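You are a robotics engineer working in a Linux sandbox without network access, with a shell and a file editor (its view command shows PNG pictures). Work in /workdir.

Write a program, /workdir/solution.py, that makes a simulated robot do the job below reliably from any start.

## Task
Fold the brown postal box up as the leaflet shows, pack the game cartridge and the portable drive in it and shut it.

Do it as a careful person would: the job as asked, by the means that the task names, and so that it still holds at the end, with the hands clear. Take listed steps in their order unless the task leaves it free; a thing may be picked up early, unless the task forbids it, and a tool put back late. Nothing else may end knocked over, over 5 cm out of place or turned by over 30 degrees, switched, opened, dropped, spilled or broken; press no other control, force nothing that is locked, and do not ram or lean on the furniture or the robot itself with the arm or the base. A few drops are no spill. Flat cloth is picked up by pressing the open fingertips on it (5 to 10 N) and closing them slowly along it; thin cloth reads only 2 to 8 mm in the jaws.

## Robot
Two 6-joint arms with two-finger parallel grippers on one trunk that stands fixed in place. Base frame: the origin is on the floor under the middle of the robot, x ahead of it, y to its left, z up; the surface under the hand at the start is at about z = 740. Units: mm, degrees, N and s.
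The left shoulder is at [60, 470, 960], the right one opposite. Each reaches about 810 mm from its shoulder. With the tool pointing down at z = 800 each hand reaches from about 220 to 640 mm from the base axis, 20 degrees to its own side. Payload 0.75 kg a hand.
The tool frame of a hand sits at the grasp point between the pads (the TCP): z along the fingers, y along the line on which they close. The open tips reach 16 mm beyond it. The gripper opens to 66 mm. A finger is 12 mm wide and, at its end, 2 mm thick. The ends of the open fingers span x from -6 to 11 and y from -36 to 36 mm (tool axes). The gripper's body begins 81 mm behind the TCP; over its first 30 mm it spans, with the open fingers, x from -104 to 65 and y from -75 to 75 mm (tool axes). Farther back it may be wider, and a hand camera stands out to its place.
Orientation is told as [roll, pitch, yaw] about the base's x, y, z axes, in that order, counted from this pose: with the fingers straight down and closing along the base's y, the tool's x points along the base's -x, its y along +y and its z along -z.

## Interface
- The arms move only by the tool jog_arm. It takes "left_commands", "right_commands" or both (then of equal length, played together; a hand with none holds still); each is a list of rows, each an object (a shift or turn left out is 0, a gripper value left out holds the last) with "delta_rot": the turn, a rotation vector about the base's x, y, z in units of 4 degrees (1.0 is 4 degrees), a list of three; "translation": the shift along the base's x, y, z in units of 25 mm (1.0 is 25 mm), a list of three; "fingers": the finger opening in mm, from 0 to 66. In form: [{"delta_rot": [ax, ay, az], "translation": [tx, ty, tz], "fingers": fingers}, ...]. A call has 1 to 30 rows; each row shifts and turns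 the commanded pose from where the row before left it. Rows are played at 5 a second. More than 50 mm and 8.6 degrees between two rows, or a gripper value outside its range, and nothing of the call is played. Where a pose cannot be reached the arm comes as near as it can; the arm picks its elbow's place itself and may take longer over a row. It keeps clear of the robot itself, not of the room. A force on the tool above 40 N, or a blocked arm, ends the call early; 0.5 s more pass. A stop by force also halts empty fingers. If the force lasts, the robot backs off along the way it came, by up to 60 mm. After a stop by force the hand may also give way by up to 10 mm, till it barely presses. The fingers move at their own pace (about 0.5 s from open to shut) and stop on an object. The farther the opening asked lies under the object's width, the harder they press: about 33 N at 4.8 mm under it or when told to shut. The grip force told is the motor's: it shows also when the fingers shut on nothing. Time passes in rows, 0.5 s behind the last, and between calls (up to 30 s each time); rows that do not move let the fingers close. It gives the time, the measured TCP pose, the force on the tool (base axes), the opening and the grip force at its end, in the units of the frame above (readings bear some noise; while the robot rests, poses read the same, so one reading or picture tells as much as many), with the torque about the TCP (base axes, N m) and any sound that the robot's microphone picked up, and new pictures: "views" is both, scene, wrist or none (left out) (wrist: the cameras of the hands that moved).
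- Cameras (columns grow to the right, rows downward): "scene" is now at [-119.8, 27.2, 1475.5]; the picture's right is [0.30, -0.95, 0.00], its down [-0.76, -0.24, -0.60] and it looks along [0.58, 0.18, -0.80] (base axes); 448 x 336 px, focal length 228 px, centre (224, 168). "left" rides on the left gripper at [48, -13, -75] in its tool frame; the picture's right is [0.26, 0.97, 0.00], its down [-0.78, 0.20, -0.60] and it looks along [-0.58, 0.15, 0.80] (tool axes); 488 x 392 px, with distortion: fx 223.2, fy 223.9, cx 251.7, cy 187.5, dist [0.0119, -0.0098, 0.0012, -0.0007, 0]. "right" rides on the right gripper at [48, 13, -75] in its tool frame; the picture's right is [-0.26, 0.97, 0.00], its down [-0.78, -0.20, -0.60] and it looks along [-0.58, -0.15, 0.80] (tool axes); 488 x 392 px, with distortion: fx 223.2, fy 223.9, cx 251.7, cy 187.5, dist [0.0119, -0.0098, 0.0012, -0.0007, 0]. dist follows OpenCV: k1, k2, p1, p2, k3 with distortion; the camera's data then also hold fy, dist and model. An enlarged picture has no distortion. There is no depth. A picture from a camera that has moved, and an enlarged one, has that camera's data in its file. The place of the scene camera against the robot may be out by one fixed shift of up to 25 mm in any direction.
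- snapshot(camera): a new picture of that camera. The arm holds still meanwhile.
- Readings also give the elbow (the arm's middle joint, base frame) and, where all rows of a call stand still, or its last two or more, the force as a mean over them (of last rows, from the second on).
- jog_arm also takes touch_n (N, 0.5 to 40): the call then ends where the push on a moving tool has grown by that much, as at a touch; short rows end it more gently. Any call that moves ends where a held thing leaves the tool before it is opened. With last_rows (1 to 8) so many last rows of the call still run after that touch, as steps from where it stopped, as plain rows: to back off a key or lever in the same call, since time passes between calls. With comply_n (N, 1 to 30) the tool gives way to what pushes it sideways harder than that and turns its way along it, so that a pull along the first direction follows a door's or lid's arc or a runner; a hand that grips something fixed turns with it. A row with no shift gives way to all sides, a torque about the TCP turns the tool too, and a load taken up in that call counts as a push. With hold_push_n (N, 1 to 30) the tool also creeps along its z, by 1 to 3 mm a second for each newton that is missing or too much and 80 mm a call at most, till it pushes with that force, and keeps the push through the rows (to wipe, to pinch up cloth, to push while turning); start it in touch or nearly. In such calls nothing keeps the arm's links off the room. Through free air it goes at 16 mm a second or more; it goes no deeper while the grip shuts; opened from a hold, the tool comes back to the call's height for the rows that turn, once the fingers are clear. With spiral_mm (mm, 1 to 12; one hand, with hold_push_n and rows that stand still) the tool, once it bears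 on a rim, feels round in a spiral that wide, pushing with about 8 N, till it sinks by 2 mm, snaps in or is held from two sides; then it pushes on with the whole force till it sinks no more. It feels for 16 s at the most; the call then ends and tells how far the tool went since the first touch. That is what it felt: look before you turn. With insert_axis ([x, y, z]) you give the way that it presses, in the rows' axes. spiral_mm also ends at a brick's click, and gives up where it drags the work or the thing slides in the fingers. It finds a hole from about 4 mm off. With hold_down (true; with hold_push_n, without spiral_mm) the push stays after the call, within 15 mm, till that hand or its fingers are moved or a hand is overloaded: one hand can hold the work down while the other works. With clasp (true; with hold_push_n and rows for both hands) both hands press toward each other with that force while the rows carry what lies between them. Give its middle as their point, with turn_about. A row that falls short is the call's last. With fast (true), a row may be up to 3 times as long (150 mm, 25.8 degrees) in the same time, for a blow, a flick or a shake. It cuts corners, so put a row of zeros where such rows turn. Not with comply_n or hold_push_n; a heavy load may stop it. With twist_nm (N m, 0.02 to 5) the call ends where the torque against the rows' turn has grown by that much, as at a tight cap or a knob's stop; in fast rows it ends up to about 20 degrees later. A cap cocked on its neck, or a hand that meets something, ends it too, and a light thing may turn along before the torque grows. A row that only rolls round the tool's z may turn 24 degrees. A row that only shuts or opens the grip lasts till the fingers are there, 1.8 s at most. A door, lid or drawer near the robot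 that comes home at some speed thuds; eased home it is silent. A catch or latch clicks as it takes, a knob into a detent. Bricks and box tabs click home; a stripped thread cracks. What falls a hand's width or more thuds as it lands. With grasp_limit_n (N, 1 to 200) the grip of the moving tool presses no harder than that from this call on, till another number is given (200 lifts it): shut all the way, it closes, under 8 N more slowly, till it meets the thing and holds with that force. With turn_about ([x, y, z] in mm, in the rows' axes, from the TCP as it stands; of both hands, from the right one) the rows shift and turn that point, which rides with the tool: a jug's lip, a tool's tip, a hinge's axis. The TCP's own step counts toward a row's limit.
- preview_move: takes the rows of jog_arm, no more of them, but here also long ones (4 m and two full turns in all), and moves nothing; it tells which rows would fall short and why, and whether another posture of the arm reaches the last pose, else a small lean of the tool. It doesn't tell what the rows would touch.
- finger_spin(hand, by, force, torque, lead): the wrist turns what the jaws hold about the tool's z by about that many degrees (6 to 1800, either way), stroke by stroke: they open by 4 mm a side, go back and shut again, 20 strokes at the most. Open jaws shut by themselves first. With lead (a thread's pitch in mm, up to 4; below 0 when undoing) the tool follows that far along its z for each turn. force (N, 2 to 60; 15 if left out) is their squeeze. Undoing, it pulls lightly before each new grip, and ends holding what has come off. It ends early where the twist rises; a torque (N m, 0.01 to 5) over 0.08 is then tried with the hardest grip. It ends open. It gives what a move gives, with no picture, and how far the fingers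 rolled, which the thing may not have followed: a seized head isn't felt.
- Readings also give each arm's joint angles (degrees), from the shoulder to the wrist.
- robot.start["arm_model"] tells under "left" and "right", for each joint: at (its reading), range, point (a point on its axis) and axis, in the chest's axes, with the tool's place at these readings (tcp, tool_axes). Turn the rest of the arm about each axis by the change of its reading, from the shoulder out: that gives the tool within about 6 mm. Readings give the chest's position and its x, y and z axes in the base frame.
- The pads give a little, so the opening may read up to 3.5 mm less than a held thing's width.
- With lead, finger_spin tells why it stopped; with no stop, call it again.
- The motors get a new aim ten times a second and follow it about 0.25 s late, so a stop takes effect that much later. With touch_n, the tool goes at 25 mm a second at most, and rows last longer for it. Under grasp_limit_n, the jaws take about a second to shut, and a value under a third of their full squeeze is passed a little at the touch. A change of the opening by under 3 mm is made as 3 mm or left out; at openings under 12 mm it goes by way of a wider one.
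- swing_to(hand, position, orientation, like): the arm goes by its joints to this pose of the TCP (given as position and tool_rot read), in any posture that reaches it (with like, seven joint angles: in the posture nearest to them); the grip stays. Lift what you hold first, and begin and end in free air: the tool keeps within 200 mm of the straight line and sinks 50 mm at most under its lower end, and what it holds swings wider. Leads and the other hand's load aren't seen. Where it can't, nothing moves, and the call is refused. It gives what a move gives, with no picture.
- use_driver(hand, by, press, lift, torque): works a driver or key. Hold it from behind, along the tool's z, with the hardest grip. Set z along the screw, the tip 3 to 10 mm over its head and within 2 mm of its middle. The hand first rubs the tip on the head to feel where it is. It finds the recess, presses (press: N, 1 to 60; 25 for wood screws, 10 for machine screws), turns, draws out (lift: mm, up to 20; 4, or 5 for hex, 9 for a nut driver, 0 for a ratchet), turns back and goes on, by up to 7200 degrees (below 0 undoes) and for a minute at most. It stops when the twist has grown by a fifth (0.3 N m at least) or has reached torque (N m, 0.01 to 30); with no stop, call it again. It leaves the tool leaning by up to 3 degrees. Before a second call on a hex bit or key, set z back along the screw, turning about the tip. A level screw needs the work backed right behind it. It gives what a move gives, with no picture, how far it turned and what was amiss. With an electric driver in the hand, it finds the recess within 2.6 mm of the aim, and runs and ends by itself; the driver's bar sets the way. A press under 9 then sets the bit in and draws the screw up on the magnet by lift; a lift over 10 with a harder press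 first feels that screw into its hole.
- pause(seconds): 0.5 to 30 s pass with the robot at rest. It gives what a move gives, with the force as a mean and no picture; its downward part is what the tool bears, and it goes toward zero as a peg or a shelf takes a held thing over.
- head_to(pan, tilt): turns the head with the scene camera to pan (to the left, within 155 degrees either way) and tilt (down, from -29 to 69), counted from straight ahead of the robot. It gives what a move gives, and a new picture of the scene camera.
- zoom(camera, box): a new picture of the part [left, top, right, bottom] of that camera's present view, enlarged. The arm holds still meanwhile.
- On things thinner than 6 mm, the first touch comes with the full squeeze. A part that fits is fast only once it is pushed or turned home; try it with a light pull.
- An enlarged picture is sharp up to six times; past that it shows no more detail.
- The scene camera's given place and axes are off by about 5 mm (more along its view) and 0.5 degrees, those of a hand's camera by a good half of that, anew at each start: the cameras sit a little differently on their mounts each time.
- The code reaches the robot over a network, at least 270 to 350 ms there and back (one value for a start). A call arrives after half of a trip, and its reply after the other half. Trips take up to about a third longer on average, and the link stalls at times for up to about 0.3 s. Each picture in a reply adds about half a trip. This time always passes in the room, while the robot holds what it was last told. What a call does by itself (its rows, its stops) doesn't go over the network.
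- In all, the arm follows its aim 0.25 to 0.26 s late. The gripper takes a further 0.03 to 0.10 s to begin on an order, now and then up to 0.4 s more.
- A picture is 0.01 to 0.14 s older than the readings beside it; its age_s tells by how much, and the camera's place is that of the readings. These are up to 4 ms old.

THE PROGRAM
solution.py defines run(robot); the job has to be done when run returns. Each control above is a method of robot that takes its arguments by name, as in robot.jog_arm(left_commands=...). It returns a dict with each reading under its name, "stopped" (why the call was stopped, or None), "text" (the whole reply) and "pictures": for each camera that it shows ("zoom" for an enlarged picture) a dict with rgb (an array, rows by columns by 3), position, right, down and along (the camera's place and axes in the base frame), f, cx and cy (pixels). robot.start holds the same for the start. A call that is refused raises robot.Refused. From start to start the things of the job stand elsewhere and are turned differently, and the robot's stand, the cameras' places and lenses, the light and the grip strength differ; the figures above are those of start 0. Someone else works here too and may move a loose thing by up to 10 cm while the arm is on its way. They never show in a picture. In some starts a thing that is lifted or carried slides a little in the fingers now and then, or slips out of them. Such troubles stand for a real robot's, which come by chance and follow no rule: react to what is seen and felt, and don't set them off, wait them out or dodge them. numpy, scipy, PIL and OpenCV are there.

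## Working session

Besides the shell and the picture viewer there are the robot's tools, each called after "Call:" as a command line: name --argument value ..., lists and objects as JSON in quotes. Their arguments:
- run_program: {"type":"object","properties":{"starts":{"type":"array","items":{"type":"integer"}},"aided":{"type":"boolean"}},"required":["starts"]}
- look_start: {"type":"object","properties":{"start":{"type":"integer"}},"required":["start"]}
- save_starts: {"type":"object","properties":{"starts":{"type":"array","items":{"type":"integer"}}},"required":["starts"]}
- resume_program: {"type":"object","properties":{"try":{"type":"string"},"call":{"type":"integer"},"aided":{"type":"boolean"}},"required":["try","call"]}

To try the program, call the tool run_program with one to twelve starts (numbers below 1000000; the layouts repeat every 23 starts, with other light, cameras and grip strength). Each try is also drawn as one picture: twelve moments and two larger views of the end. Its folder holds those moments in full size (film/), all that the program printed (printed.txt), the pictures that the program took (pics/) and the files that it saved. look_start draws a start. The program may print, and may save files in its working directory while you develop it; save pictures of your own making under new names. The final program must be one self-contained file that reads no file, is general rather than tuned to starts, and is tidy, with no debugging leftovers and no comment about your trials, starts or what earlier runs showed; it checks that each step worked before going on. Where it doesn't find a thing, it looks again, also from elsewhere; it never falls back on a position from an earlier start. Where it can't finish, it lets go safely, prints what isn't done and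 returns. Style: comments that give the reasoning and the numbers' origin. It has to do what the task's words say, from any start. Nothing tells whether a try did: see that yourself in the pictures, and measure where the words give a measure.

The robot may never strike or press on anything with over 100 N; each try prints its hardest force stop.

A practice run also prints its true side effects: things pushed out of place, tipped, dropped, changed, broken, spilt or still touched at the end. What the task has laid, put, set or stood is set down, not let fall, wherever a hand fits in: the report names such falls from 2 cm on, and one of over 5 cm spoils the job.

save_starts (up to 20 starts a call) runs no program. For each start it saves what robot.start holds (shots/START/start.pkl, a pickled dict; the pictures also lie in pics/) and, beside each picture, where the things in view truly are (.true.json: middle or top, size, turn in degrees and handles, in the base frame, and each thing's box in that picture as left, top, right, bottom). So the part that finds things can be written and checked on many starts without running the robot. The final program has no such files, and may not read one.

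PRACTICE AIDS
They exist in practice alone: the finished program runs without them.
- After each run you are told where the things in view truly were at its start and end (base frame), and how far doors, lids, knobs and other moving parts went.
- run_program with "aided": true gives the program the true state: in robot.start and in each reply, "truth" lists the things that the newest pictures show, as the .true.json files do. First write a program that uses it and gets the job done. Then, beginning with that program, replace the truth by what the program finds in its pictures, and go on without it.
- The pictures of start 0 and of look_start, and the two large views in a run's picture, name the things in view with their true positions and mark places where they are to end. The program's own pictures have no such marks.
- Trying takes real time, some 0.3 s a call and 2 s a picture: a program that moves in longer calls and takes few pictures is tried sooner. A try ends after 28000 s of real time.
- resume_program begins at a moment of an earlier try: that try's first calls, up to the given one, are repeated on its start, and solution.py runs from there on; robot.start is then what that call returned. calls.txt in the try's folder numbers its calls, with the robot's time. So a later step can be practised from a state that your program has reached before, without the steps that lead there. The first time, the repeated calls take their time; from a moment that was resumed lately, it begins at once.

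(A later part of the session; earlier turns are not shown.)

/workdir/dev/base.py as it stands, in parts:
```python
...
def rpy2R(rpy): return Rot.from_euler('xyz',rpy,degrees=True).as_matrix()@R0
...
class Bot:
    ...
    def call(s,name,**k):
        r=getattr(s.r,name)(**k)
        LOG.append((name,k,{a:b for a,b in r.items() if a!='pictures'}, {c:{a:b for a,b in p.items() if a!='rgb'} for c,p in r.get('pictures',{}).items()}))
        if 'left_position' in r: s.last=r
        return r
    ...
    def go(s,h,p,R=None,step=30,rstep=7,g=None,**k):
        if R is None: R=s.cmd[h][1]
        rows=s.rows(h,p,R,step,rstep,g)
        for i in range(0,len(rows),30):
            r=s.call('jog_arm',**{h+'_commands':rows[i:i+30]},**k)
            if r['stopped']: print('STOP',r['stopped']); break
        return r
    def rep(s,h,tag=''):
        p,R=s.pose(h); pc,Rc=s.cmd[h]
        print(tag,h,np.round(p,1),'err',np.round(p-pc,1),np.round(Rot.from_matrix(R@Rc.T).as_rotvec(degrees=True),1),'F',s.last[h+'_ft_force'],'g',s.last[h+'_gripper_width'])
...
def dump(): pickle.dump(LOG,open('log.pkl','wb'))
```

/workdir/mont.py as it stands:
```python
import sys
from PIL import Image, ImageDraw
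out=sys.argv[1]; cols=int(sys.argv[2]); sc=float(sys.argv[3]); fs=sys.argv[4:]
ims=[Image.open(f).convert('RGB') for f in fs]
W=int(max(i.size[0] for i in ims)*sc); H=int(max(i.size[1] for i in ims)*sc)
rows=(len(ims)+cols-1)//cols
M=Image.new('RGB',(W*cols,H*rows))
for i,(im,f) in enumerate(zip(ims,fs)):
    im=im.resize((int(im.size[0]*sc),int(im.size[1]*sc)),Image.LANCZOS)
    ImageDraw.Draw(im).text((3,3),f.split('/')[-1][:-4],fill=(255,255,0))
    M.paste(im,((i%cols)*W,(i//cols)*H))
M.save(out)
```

View /workdir/pics/a.png

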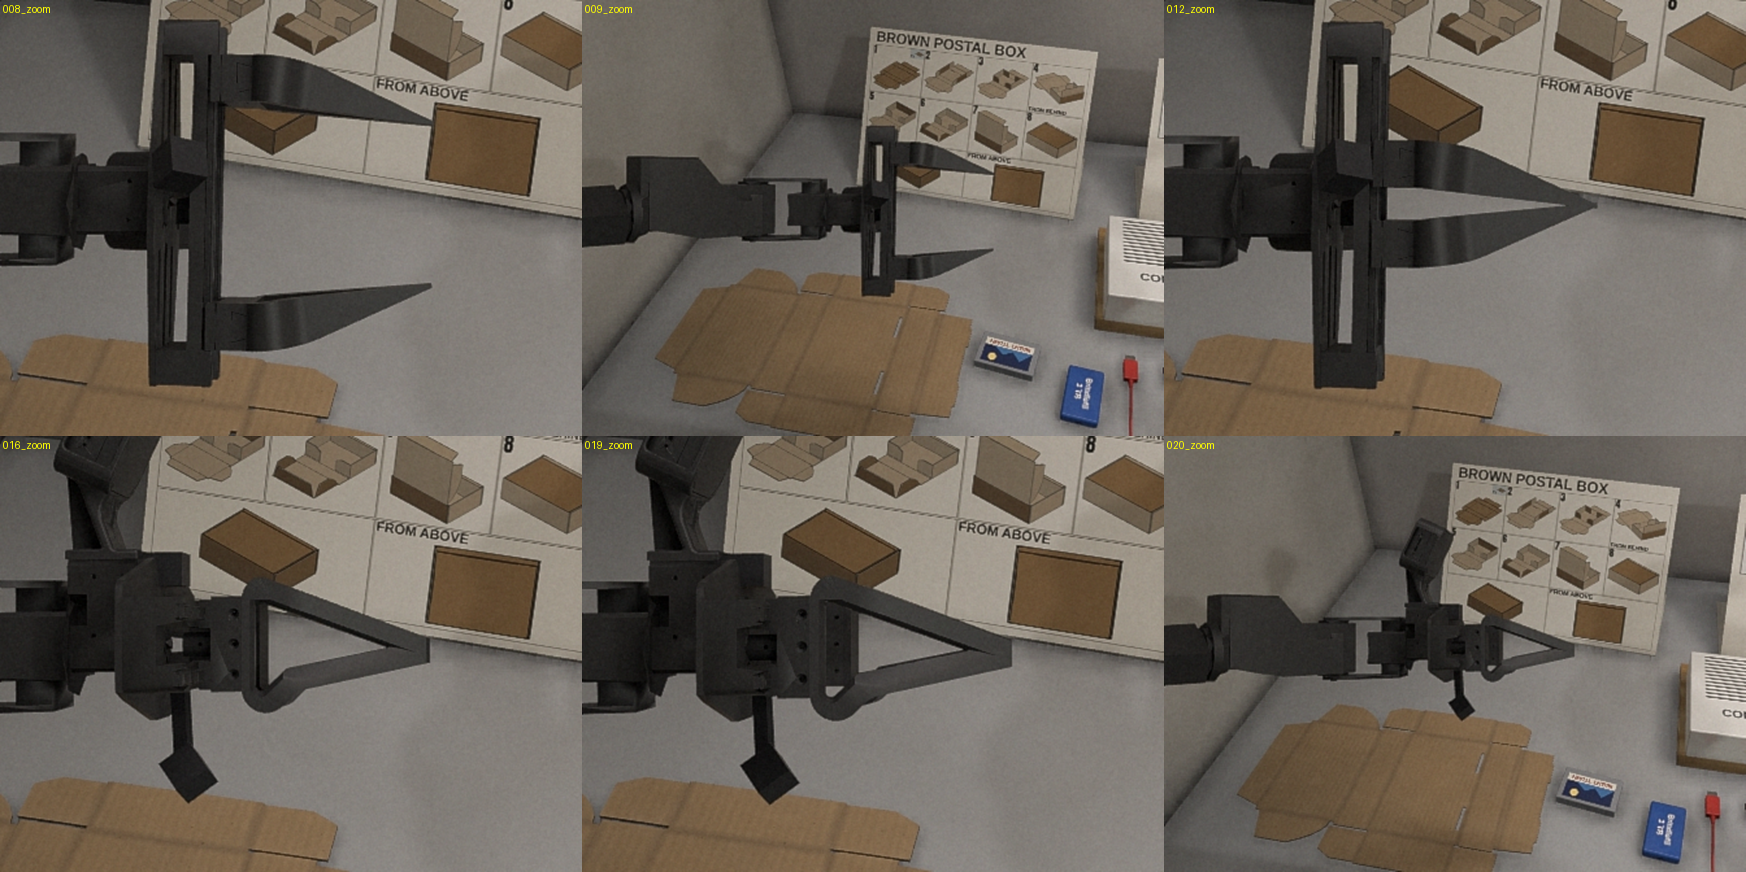

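View /workdir/pics/b.png

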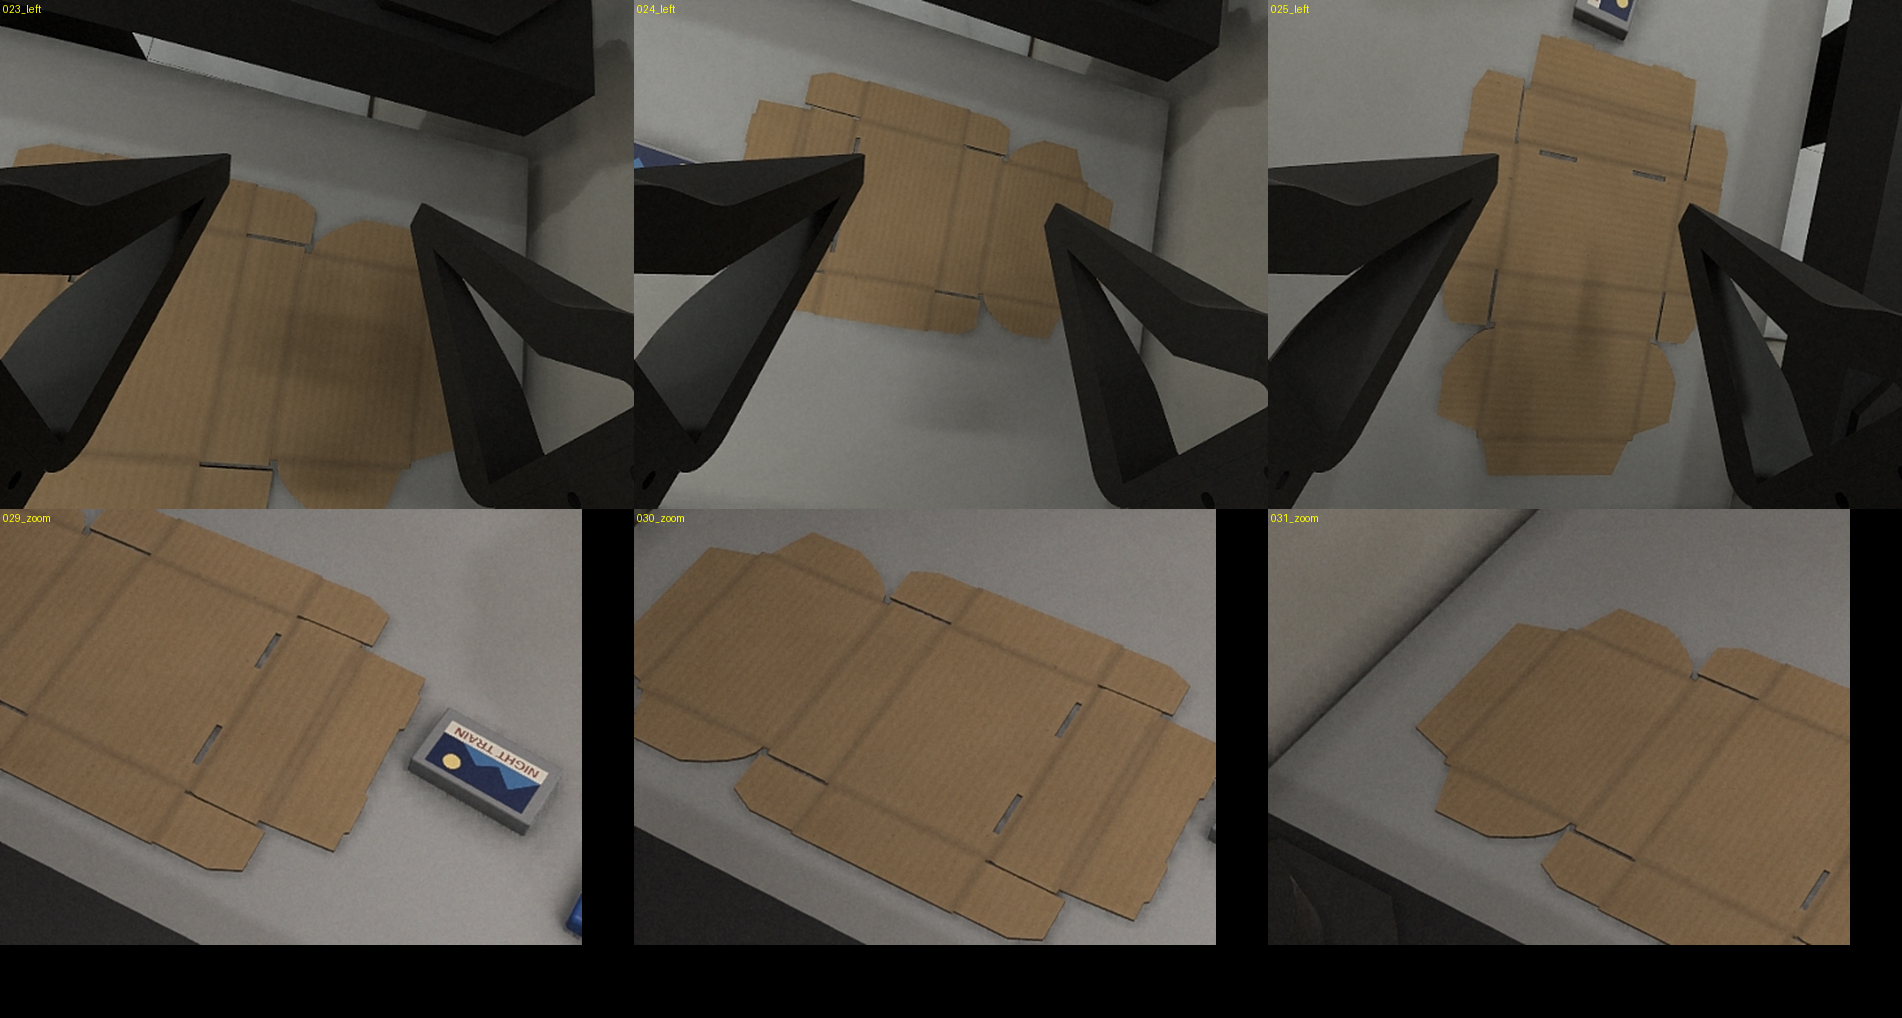

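```bash
cd /workdir; cat > dev/u.py <<'E'
import json,numpy as np,cv2
from PIL import Image
def load(f):
    c=json.load(open(f[:-4]+'.json')); c={k:(np.array(v) if isinstance(v,list) else v) for k,v in c.items()}
    c['rgb']=np.array(Image.open(f).convert('RGB')); return c
def proj(c,P):
    d=np.asarray(P,float)-c['position']; z=d@c['along']; x=d@c['right']/z; y=d@c['down']/z
    if 'dist' in c:
        k1,k2,p1,p2,k3=c['dist']; r2=x*x+y*y; s=1+k1*r2+k2*r2*r2
        x,y=x*s+2*p1*x*y+p2*(r2+2*x*x), y*s+p1*(r2+2*y*y)+2*p2*x*y
    return np.stack([c['cx']+c['f']*x,c['cy']+c.get('fy',c['f'])*y],-1)
def ray(c,u,v):
    if 'dist' in c:
        K=np.array([[c['f'],0,c['cx']],[0,c['fy'],c['cy']],[0,0,1]]); x,y=cv2.undistortPoints(np.array([[[u,v]]],float),K,np.array(c['dist'],float))[0,0]
    else: x,y=(u-c['cx'])/c['f'],(v-c['cy'])/c['f']
    return c['along']+x*c['right']+y*c['down']
def hit(c,u,v,z):
    d=ray(c,u,v); return c['position']+d*(z-c['position'][2])/d[2]
def tri(obs):
    A=np.zeros((3,3));b=np.zeros(3)
    for c,u,v in obs:
        d=ray(c,u,v); d/=np.linalg.norm(d); M=np.eye(3)-np.outer(d,d); A+=M; b+=M@c['position']
    return np.linalg.solve(A,b)
def ortho(c,x0,x1,y0,y1,s,z,T=None):
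    xs=x0+np.arange(int((x1-x0)*s))/s; ys=y1-np.arange(int((y1-y0)*s))/s
    X,Y=np.meshgrid(xs,ys); P=np.stack([X,Y,np.full_like(X,z)],-1)
    if T is not None: P=P@T[:3,:3].T+T[:3,3]
    uv=proj(c,P).astype(np.float32)-0.5
    return cv2.remap(c['rgb'],uv[...,0],uv[...,1],cv2.INTER_CUBIC)
E
cat > t.py <<'E'
import sys; sys.path.insert(0,'dev')
from u import *
D='runs/006_start20/pics/'
cs=[load(D+f'0{i}_zoom.png') for i in (29,30,31)]
T=np.eye(4); T[:3,3]=[403,299,0]
s=3
os_=[ortho(c,-150,150,-185,285,s,742,T).astype(float) for c in cs]
w=[(cv2.erode((o.sum(-1)>0).astype(np.uint8),np.ones((9,9)))).astype(float)[...,None] for o in os_]
O=(sum(o*k for o,k in zip(os_,w))/np.maximum(sum(w),1)).astype(np.uint8)
Image.fromarray(O).save('pics/ortho_raw.png')
O=np.clip(O*1.5,0,255).astype(np.uint8).copy()
for x in range(-140,141,20):
    cv2.putText(O,str(x),(int((x+150)*s)-12,12),0,0.4,(255,0,0)); 
    for y in range(-180,281,20): cv2.circle(O,(int((x+150)*s),int((285-y)*s)),1,(255,0,0),-1)
for y in range(-180,281,20): cv2.putText(O,str(y),(0,int((285-y)*s)+4),0,0.4,(255,0,0))
Image.fromarray(O).save('pics/a.png')
a=load(D+'023_left.png'); b=load(D+'024_left.png')
print('table corner',hit(a,527/1.3,157/1.3,740),hit(b,(1168-634)/1.3,99/1.3,740))
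print('edge',hit(a,150/1.3,62/1.3,740),hit(a,420/1.3,128/1.3,740),'wall',hit(a,520/1.3,400/1.3,740),hit(b,(1135-634)/1.3,400/1.3,740))
print('platform lower corner',tri([(a,525/1.3,136/1.3),(b,(1168-634)/1.3,81/1.3)]),'upper',tri([(a,594/1.3,95/1.3),(b,(1219-634)/1.3,46/1.3)]))
c=load(D+'009_zoom.png')
print('far corner',hit(c,(793-582)/1.3,113/1.3,740),'leaflet foot',hit(c,(1075-582)/1.3,219/1.3,740))
E
python3 t.py
```

```text
table corner [182.7956469  616.80490251 740.        ] [194.01097383 602.66895671 740.        ]
edge [192.7271337  251.36529989 740.        ] [183.97979736 496.72024193 740.        ] wall [420.04240685 632.10269252 740.        ] [586.57625523 632.91774133 740.        ]
platform lower corner [176.99759638 592.38109885 754.66446679] upper [201.4864435  564.27981824 843.22106723]
far corner [998.83011906 658.83174459 740.        ] leaflet foot [748.40675937  -3.53018603 740.        ]
```

View /workdir/pics/a.png

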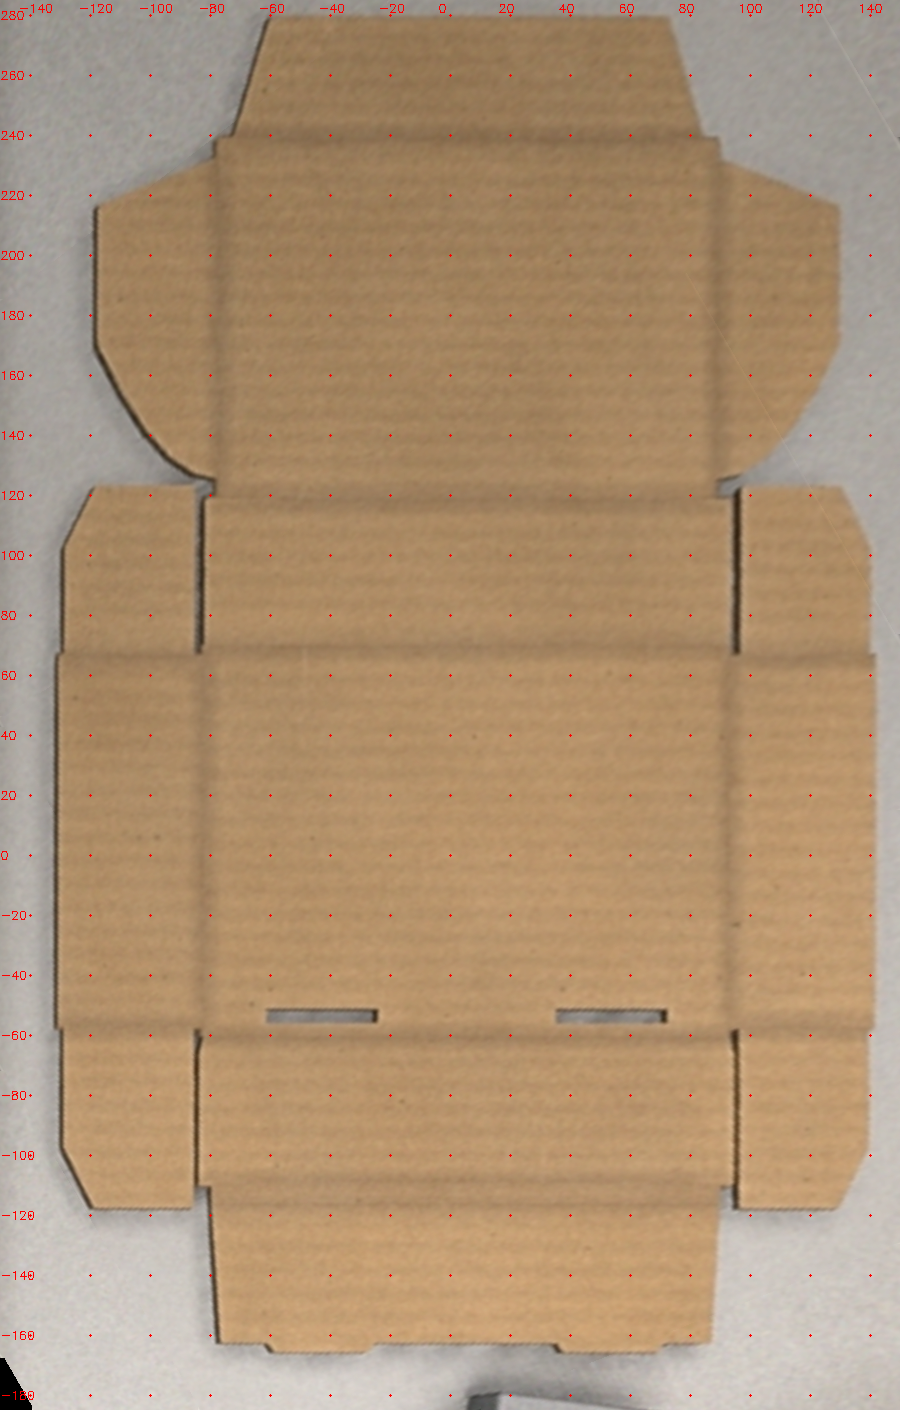

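```bash
cd /workdir; cat > t.py <<'E'
import json,pickle
for i in range(23):
    T=json.load(open(f'shots/{i}/pics/000_scene.true.json'))['things']
    d={t['name']:t for t in T}
    s=pickle.load(open(f'shots/{i}/start.pkl','rb'))
    print(i,[(n[:7],d[n]['centre'][:2],d[n].get('yaw')) for n in ('modular gamepad shell','video plug') if n in d], d['brown postal box']['centre'][:2], round(s['pictures']['scene']['f']), round(s['pictures']['left']['f']),s['head pan, tilt'])
E
python3 t.py
```

```text
0 [('modular', [428.0, -840.0], -90.0)] [408.0, 292.0] 228 223 [17.4, 52.9]
1 [('video p', [430.0, -158.0], -90.0)] [311.0, 251.0] 169 223 [36.4, 44.8]
2 [('video p', [430.0, -158.0], -90.0)] [459.0, 327.0] 189 223 [14.7, 63.0]
3 [('modular', [429.0, -840.0], -90.0)] [317.0, 311.0] 181 223 [34.2, 58.6]
4 [('modular', [429.0, -840.0], -90.0)] [434.0, 273.0] 175 223 [0.7, 58.8]
5 [('video p', [430.0, -158.0], -90.0)] [363.0, 370.0] 198 223 [23.9, 61.1]
6 [('modular', [428.0, -840.0], -90.0)] [483.0, 377.0] 222 223 [25.8, 59.2]
7 [('video p', [430.0, -158.0], -90.0)] [360.0, 288.0] 223 223 [6.3, 54.4]
8 [('video p', [430.0, -102.0], -90.0)] [362.0, 318.0] 201 223 [19.3, 65.3]
9 [] [366.0, 327.0] 206 223 [17.7, 48.7]
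10 [('modular', [429.0, -840.0], -90.0)] [335.0, 294.0] 232 223 [6.7, 54.0]
11 [('video p', [430.0, -158.0], -90.0)] [363.0, 320.0] 175 223 [35.9, 63.4]
12 [('modular', [478.0, -790.0], -90.0)] [417.0, 341.0] 199 223 [5.2, 63.0]
13 [('video p', [430.0, -158.0], -90.0)] [458.0, 323.0] 191 223 [-0.7, 58.5]
14 [('video p', [431.0, -158.0], -90.0)] [392.0, 243.0] 220 223 [2.9, 54.3]
15 [('modular', [428.0, -840.0], -90.0)] [349.0, 244.0] 226 223 [24.8, 57.0]
16 [('modular', [428.0, -840.0], -90.0)] [317.0, 251.0] 181 223 [21.6, 54.8]
17 [('modular', [428.0, -840.0], -90.0)] [460.0, 299.0] 186 223 [31.1, 50.9]
18 [('modular', [429.0, -840.0], -90.0)] [433.0, 377.0] 192 223 [20.2, 45.0]
19 [('modular', [428.0, -840.0], -90.0)] [385.0, 303.0] 173 223 [17.4, 62.0]
20 [('video p', [430.0, -102.0], -90.0)] [403.0, 299.0] 188 223 [23.7, 51.8]
21 [('modular', [429.0, -840.0], -90.0)] [425.0, 278.0] 201 223 [10.2, 62.4]
22 [] [329.0, 251.0] 189 223 [36.9, 50.5]
```

View /workdir/pics/m1.png

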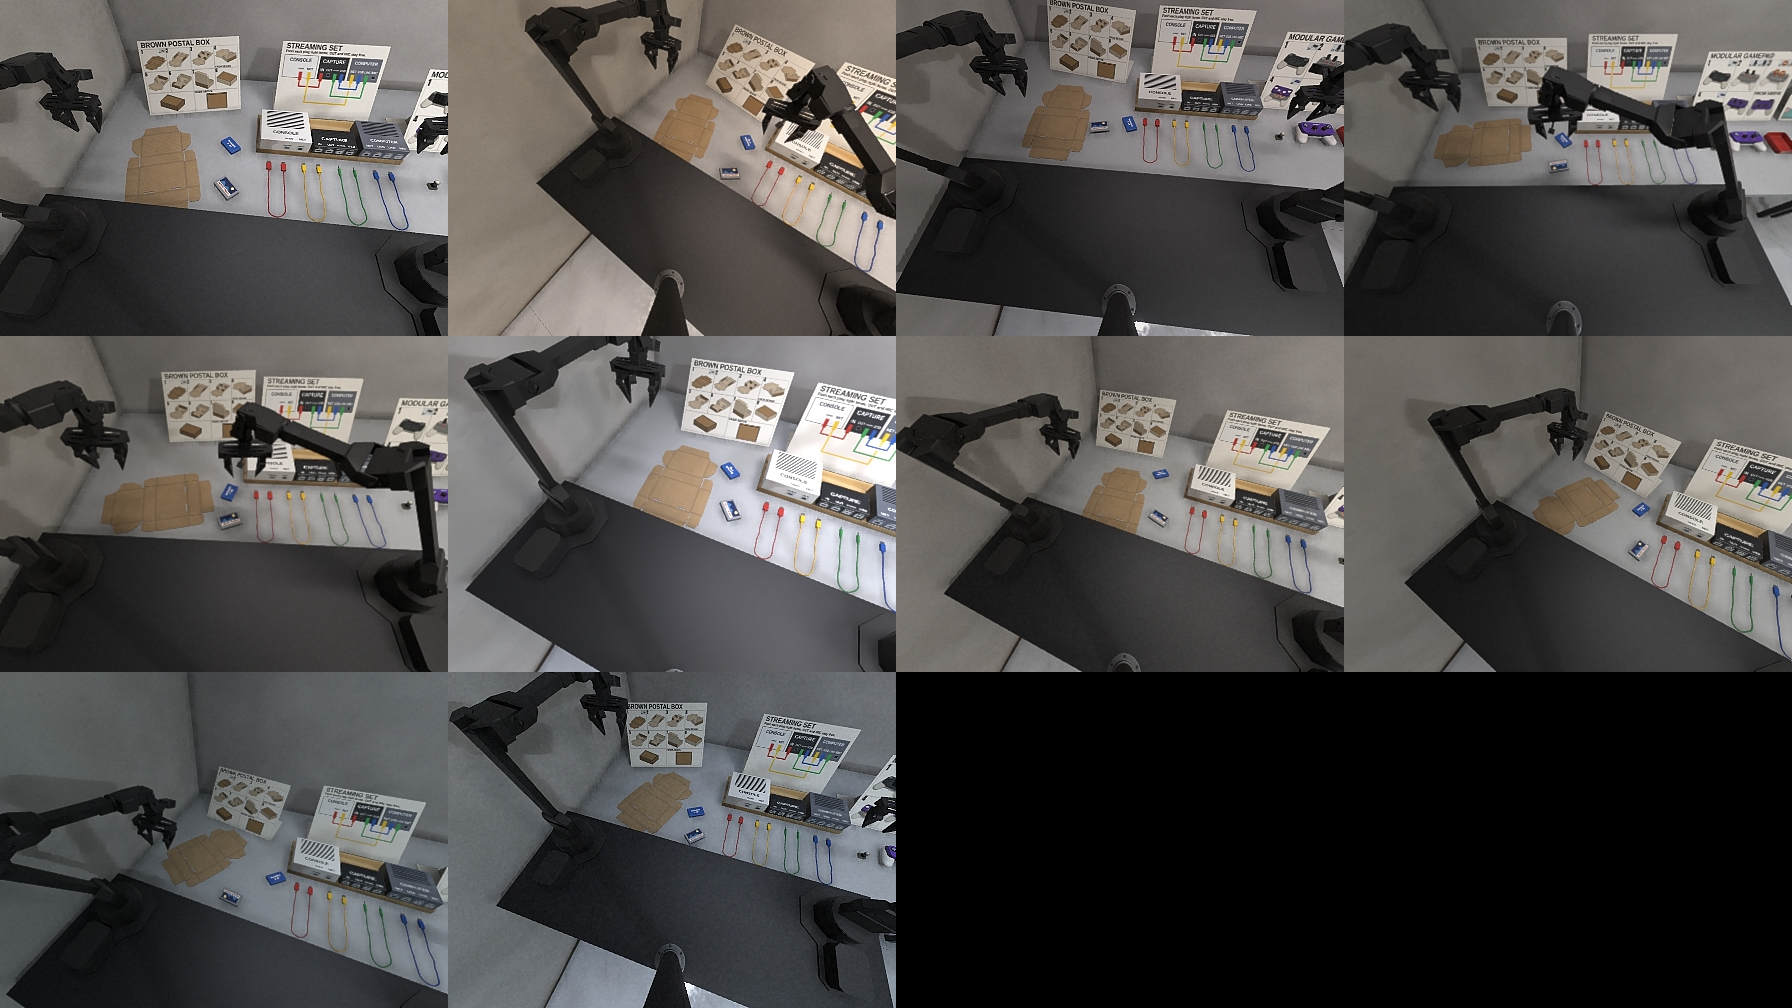

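```bash
cd /workdir; cat > dev/e2.py <<'E'
def run(robot):
    b=Bot(robot)
    b.go('right',[350,-400,1050],rpy2R([0,0,0])); b.rep('right')
    rng=np.random.default_rng(0)
    b.go('left',[400,300,900],rpy2R([0,0,0]),views='wrist')
    b.go('left',[400,300,900],rpy2R([0,0,0]),g=0,views='none');b.go('left',[400,300,900],rpy2R([0,0,0]),g=0,views='wrist')
    b.go('left',[400,300,900],rpy2R([0,0,0]),g=30,views='none');b.go('left',[400,300,900],rpy2R([0,0,0]),g=30,views='wrist')
    b.go('left',[400,300,900],rpy2R([0,0,0]),g=66)
    for i in range(26):
        p=np.array([rng.uniform(330,520),rng.uniform(150,400),rng.uniform(790,850)])
        yaw=[-120,-90,-45,0,45,90,90,45,0,-45,-90,-120,-90][i%13]
        R=rpy2R([rng.uniform(-30,30),rng.uniform(-30,30),yaw])
        b.go('left',p,R); r=b.go('left',p,R,views='wrist')
        if any('out of reach' in k for k in r): print(i,'oor')
    b.go('left',[420,200,850],rpy2R([0,0,0]))
    b.go('left',[500,200,775],rpy2R([0,0,0])); b.go('left',[500,200,775],rpy2R([0,0,0]),views='wrist')
    b.call('zoom',camera='left',box=[150,60,350,220])
    b.go('left',[470,200,775],rpy2R([0,0,90])); b.go('left',[470,200,775],rpy2R([0,0,90]),views='wrist')
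    b.call('zoom',camera='left',box=[150,60,350,220])
    dump()
E
cat dev/base.py dev/e2.py > solution.py
```

```text
(no output)
```

Call:
run_program --starts '[20]'

```text
start 20: the program ran to its end; ended at 117 s after 66 calls; force stops 0; side effects: none; picture: runs/007_start20/film.png
truly, at the start (base frame, mm): brown postal box middle [403.0, 299.0, 741.0], turned 0.0 degrees; game cartridge middle [425.0, 71.0, 748.0], turned 82.0 degrees; brown postal box inside top [403.0, 301.0, 743.0], turned 0.0 degrees; portable drive middle [379.0, -37.0, 748.0], turned 175.0 degrees; video lead middle [310.0, -130.0, 743.0]; brown postal box inner wall middle [402.0, 156.0, 741.0], turned to 0.0 degrees (shut 90.0, open 0.0); brown postal box back wall middle [403.0, 387.0, 741.0], turned to -0.0 degrees (shut 90.0, open 0.0); brown postal box left front ear middle [292.0, 209.0, 741.0], turned to -0.0 degrees (shut 90.0, open 0.0); brown postal box lid middle [404.0, 470.0, 741.0], turned to -0.0 degrees (shut 90.0, open 0.0); brown postal box left back ear middle [293.0, 387.0, 741.0], turned to 0.0 degrees (shut 90.0, open 0.0); brown postal box left lid wing middle [304.0, 473.0, 741.0], turned to 0.0 degrees (shut 90.0, open 0.0); brown postal box wall top middle [402.0, 183.0, 741.0], turned to -0.0 degrees (shut 90.0, open 0.0); video plug middle [430.0, -102.0, 745.0], turned -90.0 degrees; brown postal box front wall middle [403.0, 211.0, 741.0], turned to -0.0 degrees (shut 90.0, open 0.0); brown postal box left side middle [292.0, 299.0, 741.0], turned to -0.0 degrees (shut 90.0, open 0.0); brown postal box lid flap middle [404.0, 549.0, 741.0], turned to 0.0 degrees (shut 90.0, open 0.0)
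truly, at the end (base frame, mm): brown postal box middle [403.0, 301.0, 741.0], turned 0.0 degrees; game cartridge middle [425.0, 71.0, 748.0], turned 82.0 degrees; brown postal box inside top [403.0, 303.0, 743.0], turned 0.0 degrees; portable drive middle [379.0, -37.0, 748.0], turned 175.0 degrees; brown postal box right front ear middle [514.0, 212.0, 742.0], turned to -0.0 degrees (shut 90.0, open 0.0); brown postal box front wall middle [403.0, 213.0, 742.0], turned to 0.0 degrees (shut 90.0, open 0.0); brown postal box wall top middle [404.0, 185.0, 742.0], turned to -0.0 degrees (shut 90.0, open 0.0); brown postal box inner wall middle [404.0, 158.0, 742.0], turned to -0.0 degrees (shut 90.0, open 0.0); brown postal box right side middle [514.0, 301.0, 742.0], turned to 0.0 degrees (shut 90.0, open 0.0); brown postal box left front ear middle [293.0, 211.0, 742.0], turned to 0.0 degrees (shut 90.0, open 0.0); brown postal box right back ear middle [513.0, 389.0, 742.0], turned to 0.0 degrees (shut 90.0, open 0.0); brown postal box back wall middle [403.0, 389.0, 741.0], turned to -0.0 degrees (shut 90.0, open 0.0); brown postal box left side middle [292.0, 300.0, 741.0], turned to -0.0 degrees (shut 90.0, open 0.0); brown postal box left back ear middle [292.0, 388.0, 742.0], turned to 0.0 degrees (shut 90.0, open 0.0); brown postal box right lid wing middle [502.0, 475.0, 741.0], turned to 0.0 degrees (shut 90.0, open 0.0); brown postal box lid middle [402.0, 472.0, 741.0], turned to 0.0 degrees (shut 90.0, open 0.0)
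truly, parts that move: brown postal box inner wall turns from 90 (shut) to 0 (open) degrees: 0 at the start, 0 to 0 on the way, -0 at the end; brown postal box back wall turns from 90 (shut) to 0 (open) degrees: -0 at the start, -0 to -0 on the way, -0 at the end; brown postal box left front ear turns from 90 (shut) to 0 (open) degrees: -0 at the start, -0 to -0 on the way, 0 at the end; brown postal box lid turns from 90 (shut) to 0 (open) degrees: -0 at the start, -0 to -0 on the way, 0 at the end; brown postal box left back ear turns from 90 (shut) to 0 (open) degrees: 0 at the start, 0 to 0 on the way, 0 at the end; brown postal box left lid wing turns from 90 (shut) to 0 (open) degrees: 0 at the start, 0 to 0 on the way, 0 at the end; brown postal box wall top turns from 90 (shut) to 0 (open) degrees: -0 at the start, -0 to -0 on the way, -0 at the end; brown postal box front wall turns from 90 (shut) to 0 (open) degrees: -0 at the start, -0 to -0 on the way, 0 at the end
 right [ 352.4 -397.2 1055.8] err [2.4 2.8 5.8] [ 1.3  0.2 -0.1] F [9.2, 2.7, 2.2] g 65.9
```

```bash
cd /workdir; ls runs/007_start20/pics/*.png | xargs -n1 basename | tr '\n' ' '; python3 mont.py pics/a.png 3 1.3 $(ls runs/007_start20/pics/*.png | tail -4) $(ls runs/007_start20/pics/*left.png | sed -n '3p;8p')
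```

```text
000_left.png 000_right.png 000_scene.png 002_left.png 005_left.png 007_left.png 011_left.png 014_left.png 017_left.png 019_left.png 022_left.png 024_left.png 027_left.png 029_left.png 032_left.png 034_left.png 037_left.png 039_left.png 042_left.png 044_left.png 047_left.png 049_left.png 052_left.png 054_left.png 057_left.png 059_left.png 062_left.png 064_left.png 067_left.png 070_left.png 072_left.png 075_left.png 079_left.png 080_zoom.png 082_left.png 084_zoom.png 
```

View /workdir/pics/a.png

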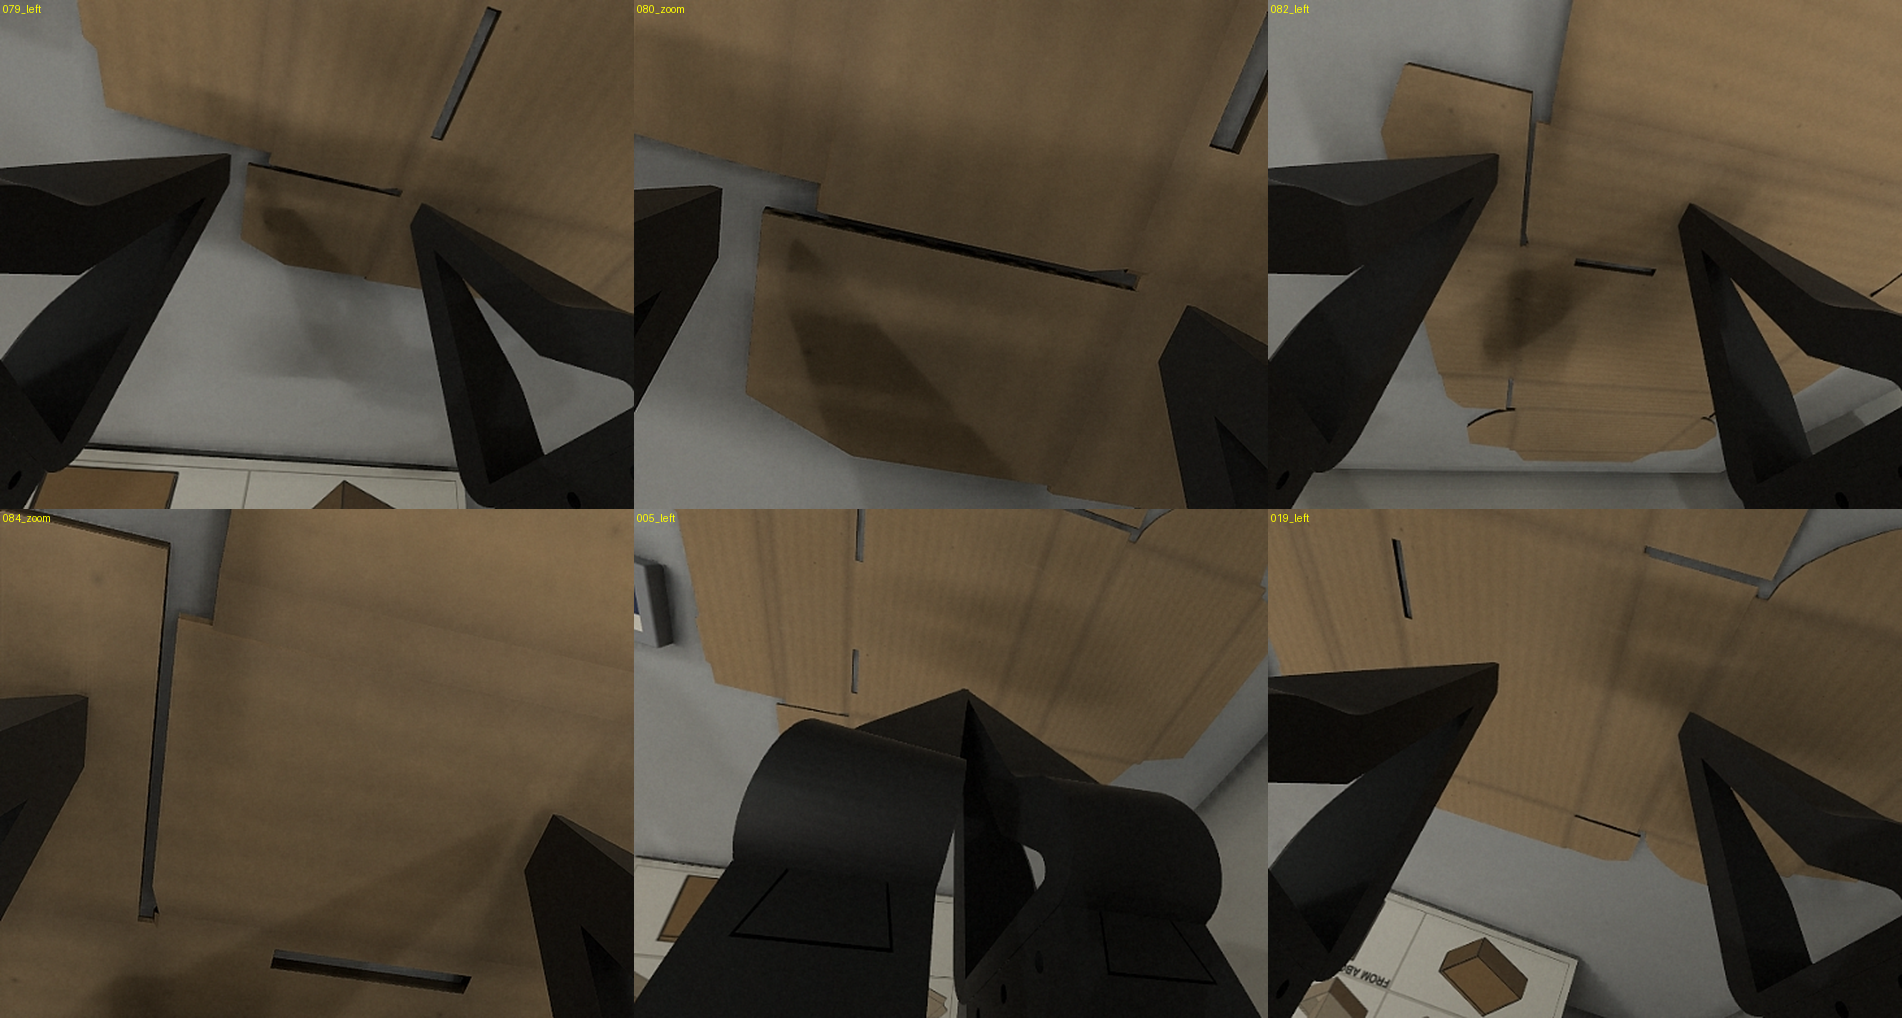

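```bash
cd /workdir; cat > t.py <<'E'
import sys; sys.path.insert(0,'dev')
from u import *
import pickle
from base import *
# finger points by stereo over openings, in the tool frame
L=pickle.load(open('runs/007_start20/log.pkl','rb'))
for n,k,r,p in L:
    if 'left' in p:
        c=p['left']; R=rpy2R(r['left_tool_rot']); t=np.array(r['left_position'])
        print(r['left_gripper_width'],np.round(R.T@(c['position']-t),2),np.round(R.T@c['right'],4),np.round(R.T@c['down'],4),np.round(R.T@c['along'],4))
        if r['time']>12: break
ims=[Image.open(f'runs/007_start20/pics/{n}_left.png').point(lambda v:int(255*(v/255)**0.5)).resize((976,784),Image.BICUBIC) for n in ('002','007')]
M=Image.new('RGB',(1952,784)); M.paste(ims[0],(0,0)); M.paste(ims[1],(976,0)); M.save('pics/a.png')
E
python3 t.py
```

```text
65.9 [ 47.71 -12.54 -73.86] [ 0.2561  0.9666 -0.0015] [-0.7765  0.2049 -0.5959] [-0.5757  0.1538  0.8031]
0.0 [ 47.43 -12.67 -74.24] [ 0.2553  0.9669 -0.0019] [-0.7764  0.2038 -0.5965] [-0.5763  0.1537  0.8027]
30.0 [ 47.78 -12.75 -74.22] [ 0.2566  0.9666 -0.0013] [-0.7759  0.2052 -0.5965] [-0.5762  0.1541  0.8027]
65.9 [ 48.41 -12.15 -74.26] [2.557e-01 9.667e-01 6.000e-04] [-0.7766  0.2058 -0.5956] [-0.5759  0.1518  0.8033]
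```

View /workdir/pics/a.png

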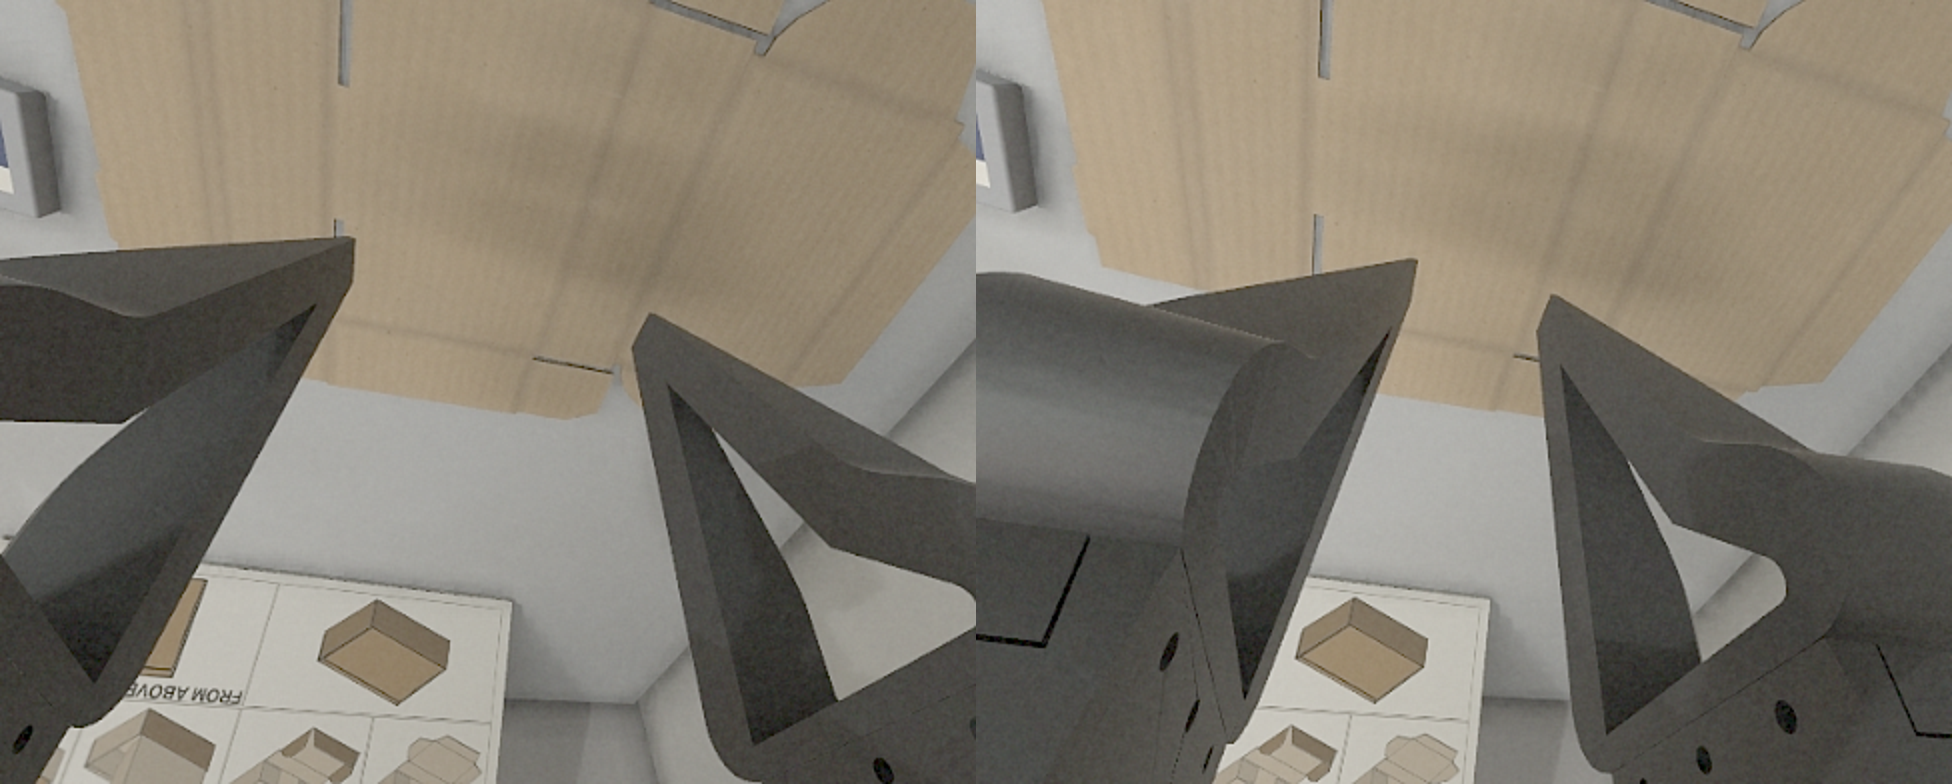

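```bash
cd /workdir; cat > t.py <<'E'
import sys; sys.path.insert(0,'dev')
from u import *
import pickle
from base import *
from scipy.optimize import least_squares
for h in('left','right'):
    M=[]
    for i in range(23):
        s=pickle.load(open(f'shots/{i}/start.pkl','rb')); c=s['pictures'][h]; R=rpy2R(s[h+'_tool_rot']); t=np.array(s[h+'_position'])
        M.append(np.r_[R.T@(c['position']-t),R.T@c['right'],R.T@c['down'],R.T@c['along'],c['f'],c['fy'],c['cx'],c['cy'],s[h+'_gripper_width']])
    M=np.array(M); np.set_printoptions(suppress=True,precision=4,linewidth=160); print(h,M.mean(0),'\n',M.std(0))
    if h=='left': m=M.mean(0)
c=dict(s['pictures']['left']); c.update(position=m[:3],right=m[3:6],down=m[6:9],along=m[9:12])
obs={'tip+':[(-1,65.9,354,239),(-1,30,440,260),(1,65.9,650,314),(1,30,576,295)],'tip-':[(-1,65.9,352,280),(-1,30,436,300),(1,65.9,632,348),(1,30,561,333)],
'apex':[(-1,65.9,316,303),(-1,30,415,327),(1,65.9,667,382),(1,30,586,364)],'wbase':[(-1,65.9,96,683),(-1,30,269,698),(1,65.9,753,744),(1,30,631,735)],
'edge_far':[(-1,65.9,120,692),(1,65.9,707,727),(1,30,597,732)],'bulge':[(-1,65.9,140,316),(1,65.9,850,466),(1,30,715,440)]}
for n,o in obs.items():
    f=lambda p:np.concatenate([proj(c,[p[0],sg*(g/2+p[1]),p[2]])-np.array([u,v])/2 for sg,g,u,v in o])
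    r=least_squares(f,[0,0,0]); print(n,r.x.round(1),r.fun.round(1))
ims=[Image.open(f'shots/{i}/pics/000_left.png').crop((150,100,360,200)).point(lambda v:int(255*(v/255)**0.6)).resize((420,200),Image.BICUBIC) for i in range(12)]
M=Image.new('RGB',(420*4,600))
for i,im in enumerate(ims): M.paste(im,(i%4*420,i//4*200))
M.save('pics/a.png')
E
python3 t.py
```

```text
left [ 48.2829 -12.7804 -74.0566   0.2557   0.9668  -0.0004  -0.7758   0.205   -0.5968  -0.5769   0.1529   0.8024 223.2    223.9    251.7    187.5     65.987 ] 
 [0.3324 0.2938 0.2299 0.001  0.0003 0.0011 0.0006 0.0009 0.0007 0.0008 0.0011 0.0005 0.     0.     0.     0.     0.074 ]
right [ 48.1187  12.76   -74.8396  -0.256    0.9667  -0.0003  -0.7758  -0.2057  -0.5965  -0.5767  -0.1525   0.8026 223.2    223.9    251.7    187.5     65.987 ] 
 [0.5173 0.4897 0.1226 0.001  0.0003 0.001  0.0006 0.001  0.0007 0.0006 0.0012 0.0005 0.     0.     0.     0.     0.074 ]
tip+ [ 7.   1.7 21. ] [ 1.6  0.7 -0.5  0.3 -0.1 -0.7  1.8  0.2]
tip- [-2.3  1.  19.4] [ 1.8  1.3 -0.9  0.5  0.2 -0.5  1.7 -0.9]
apex [0.7 3.4 2.1] [ 1.9  0.9 -0.6 -0.7  0.1  0.   1.5  0.3]
wbase [-19.8   9.  -54.4] [ 2.6  1.  -1.   1.   0.  -0.3  2.8 -1. ]
edge_far [-38.2  13.6 -49.1] [ 3.  -2.6 -2.3  5.7  5.5 -1. ]
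bulge [ 16.5   9.9 -33.6] [ 2.2  2.  -1.7 -0.9  5.7 -0.2]
```

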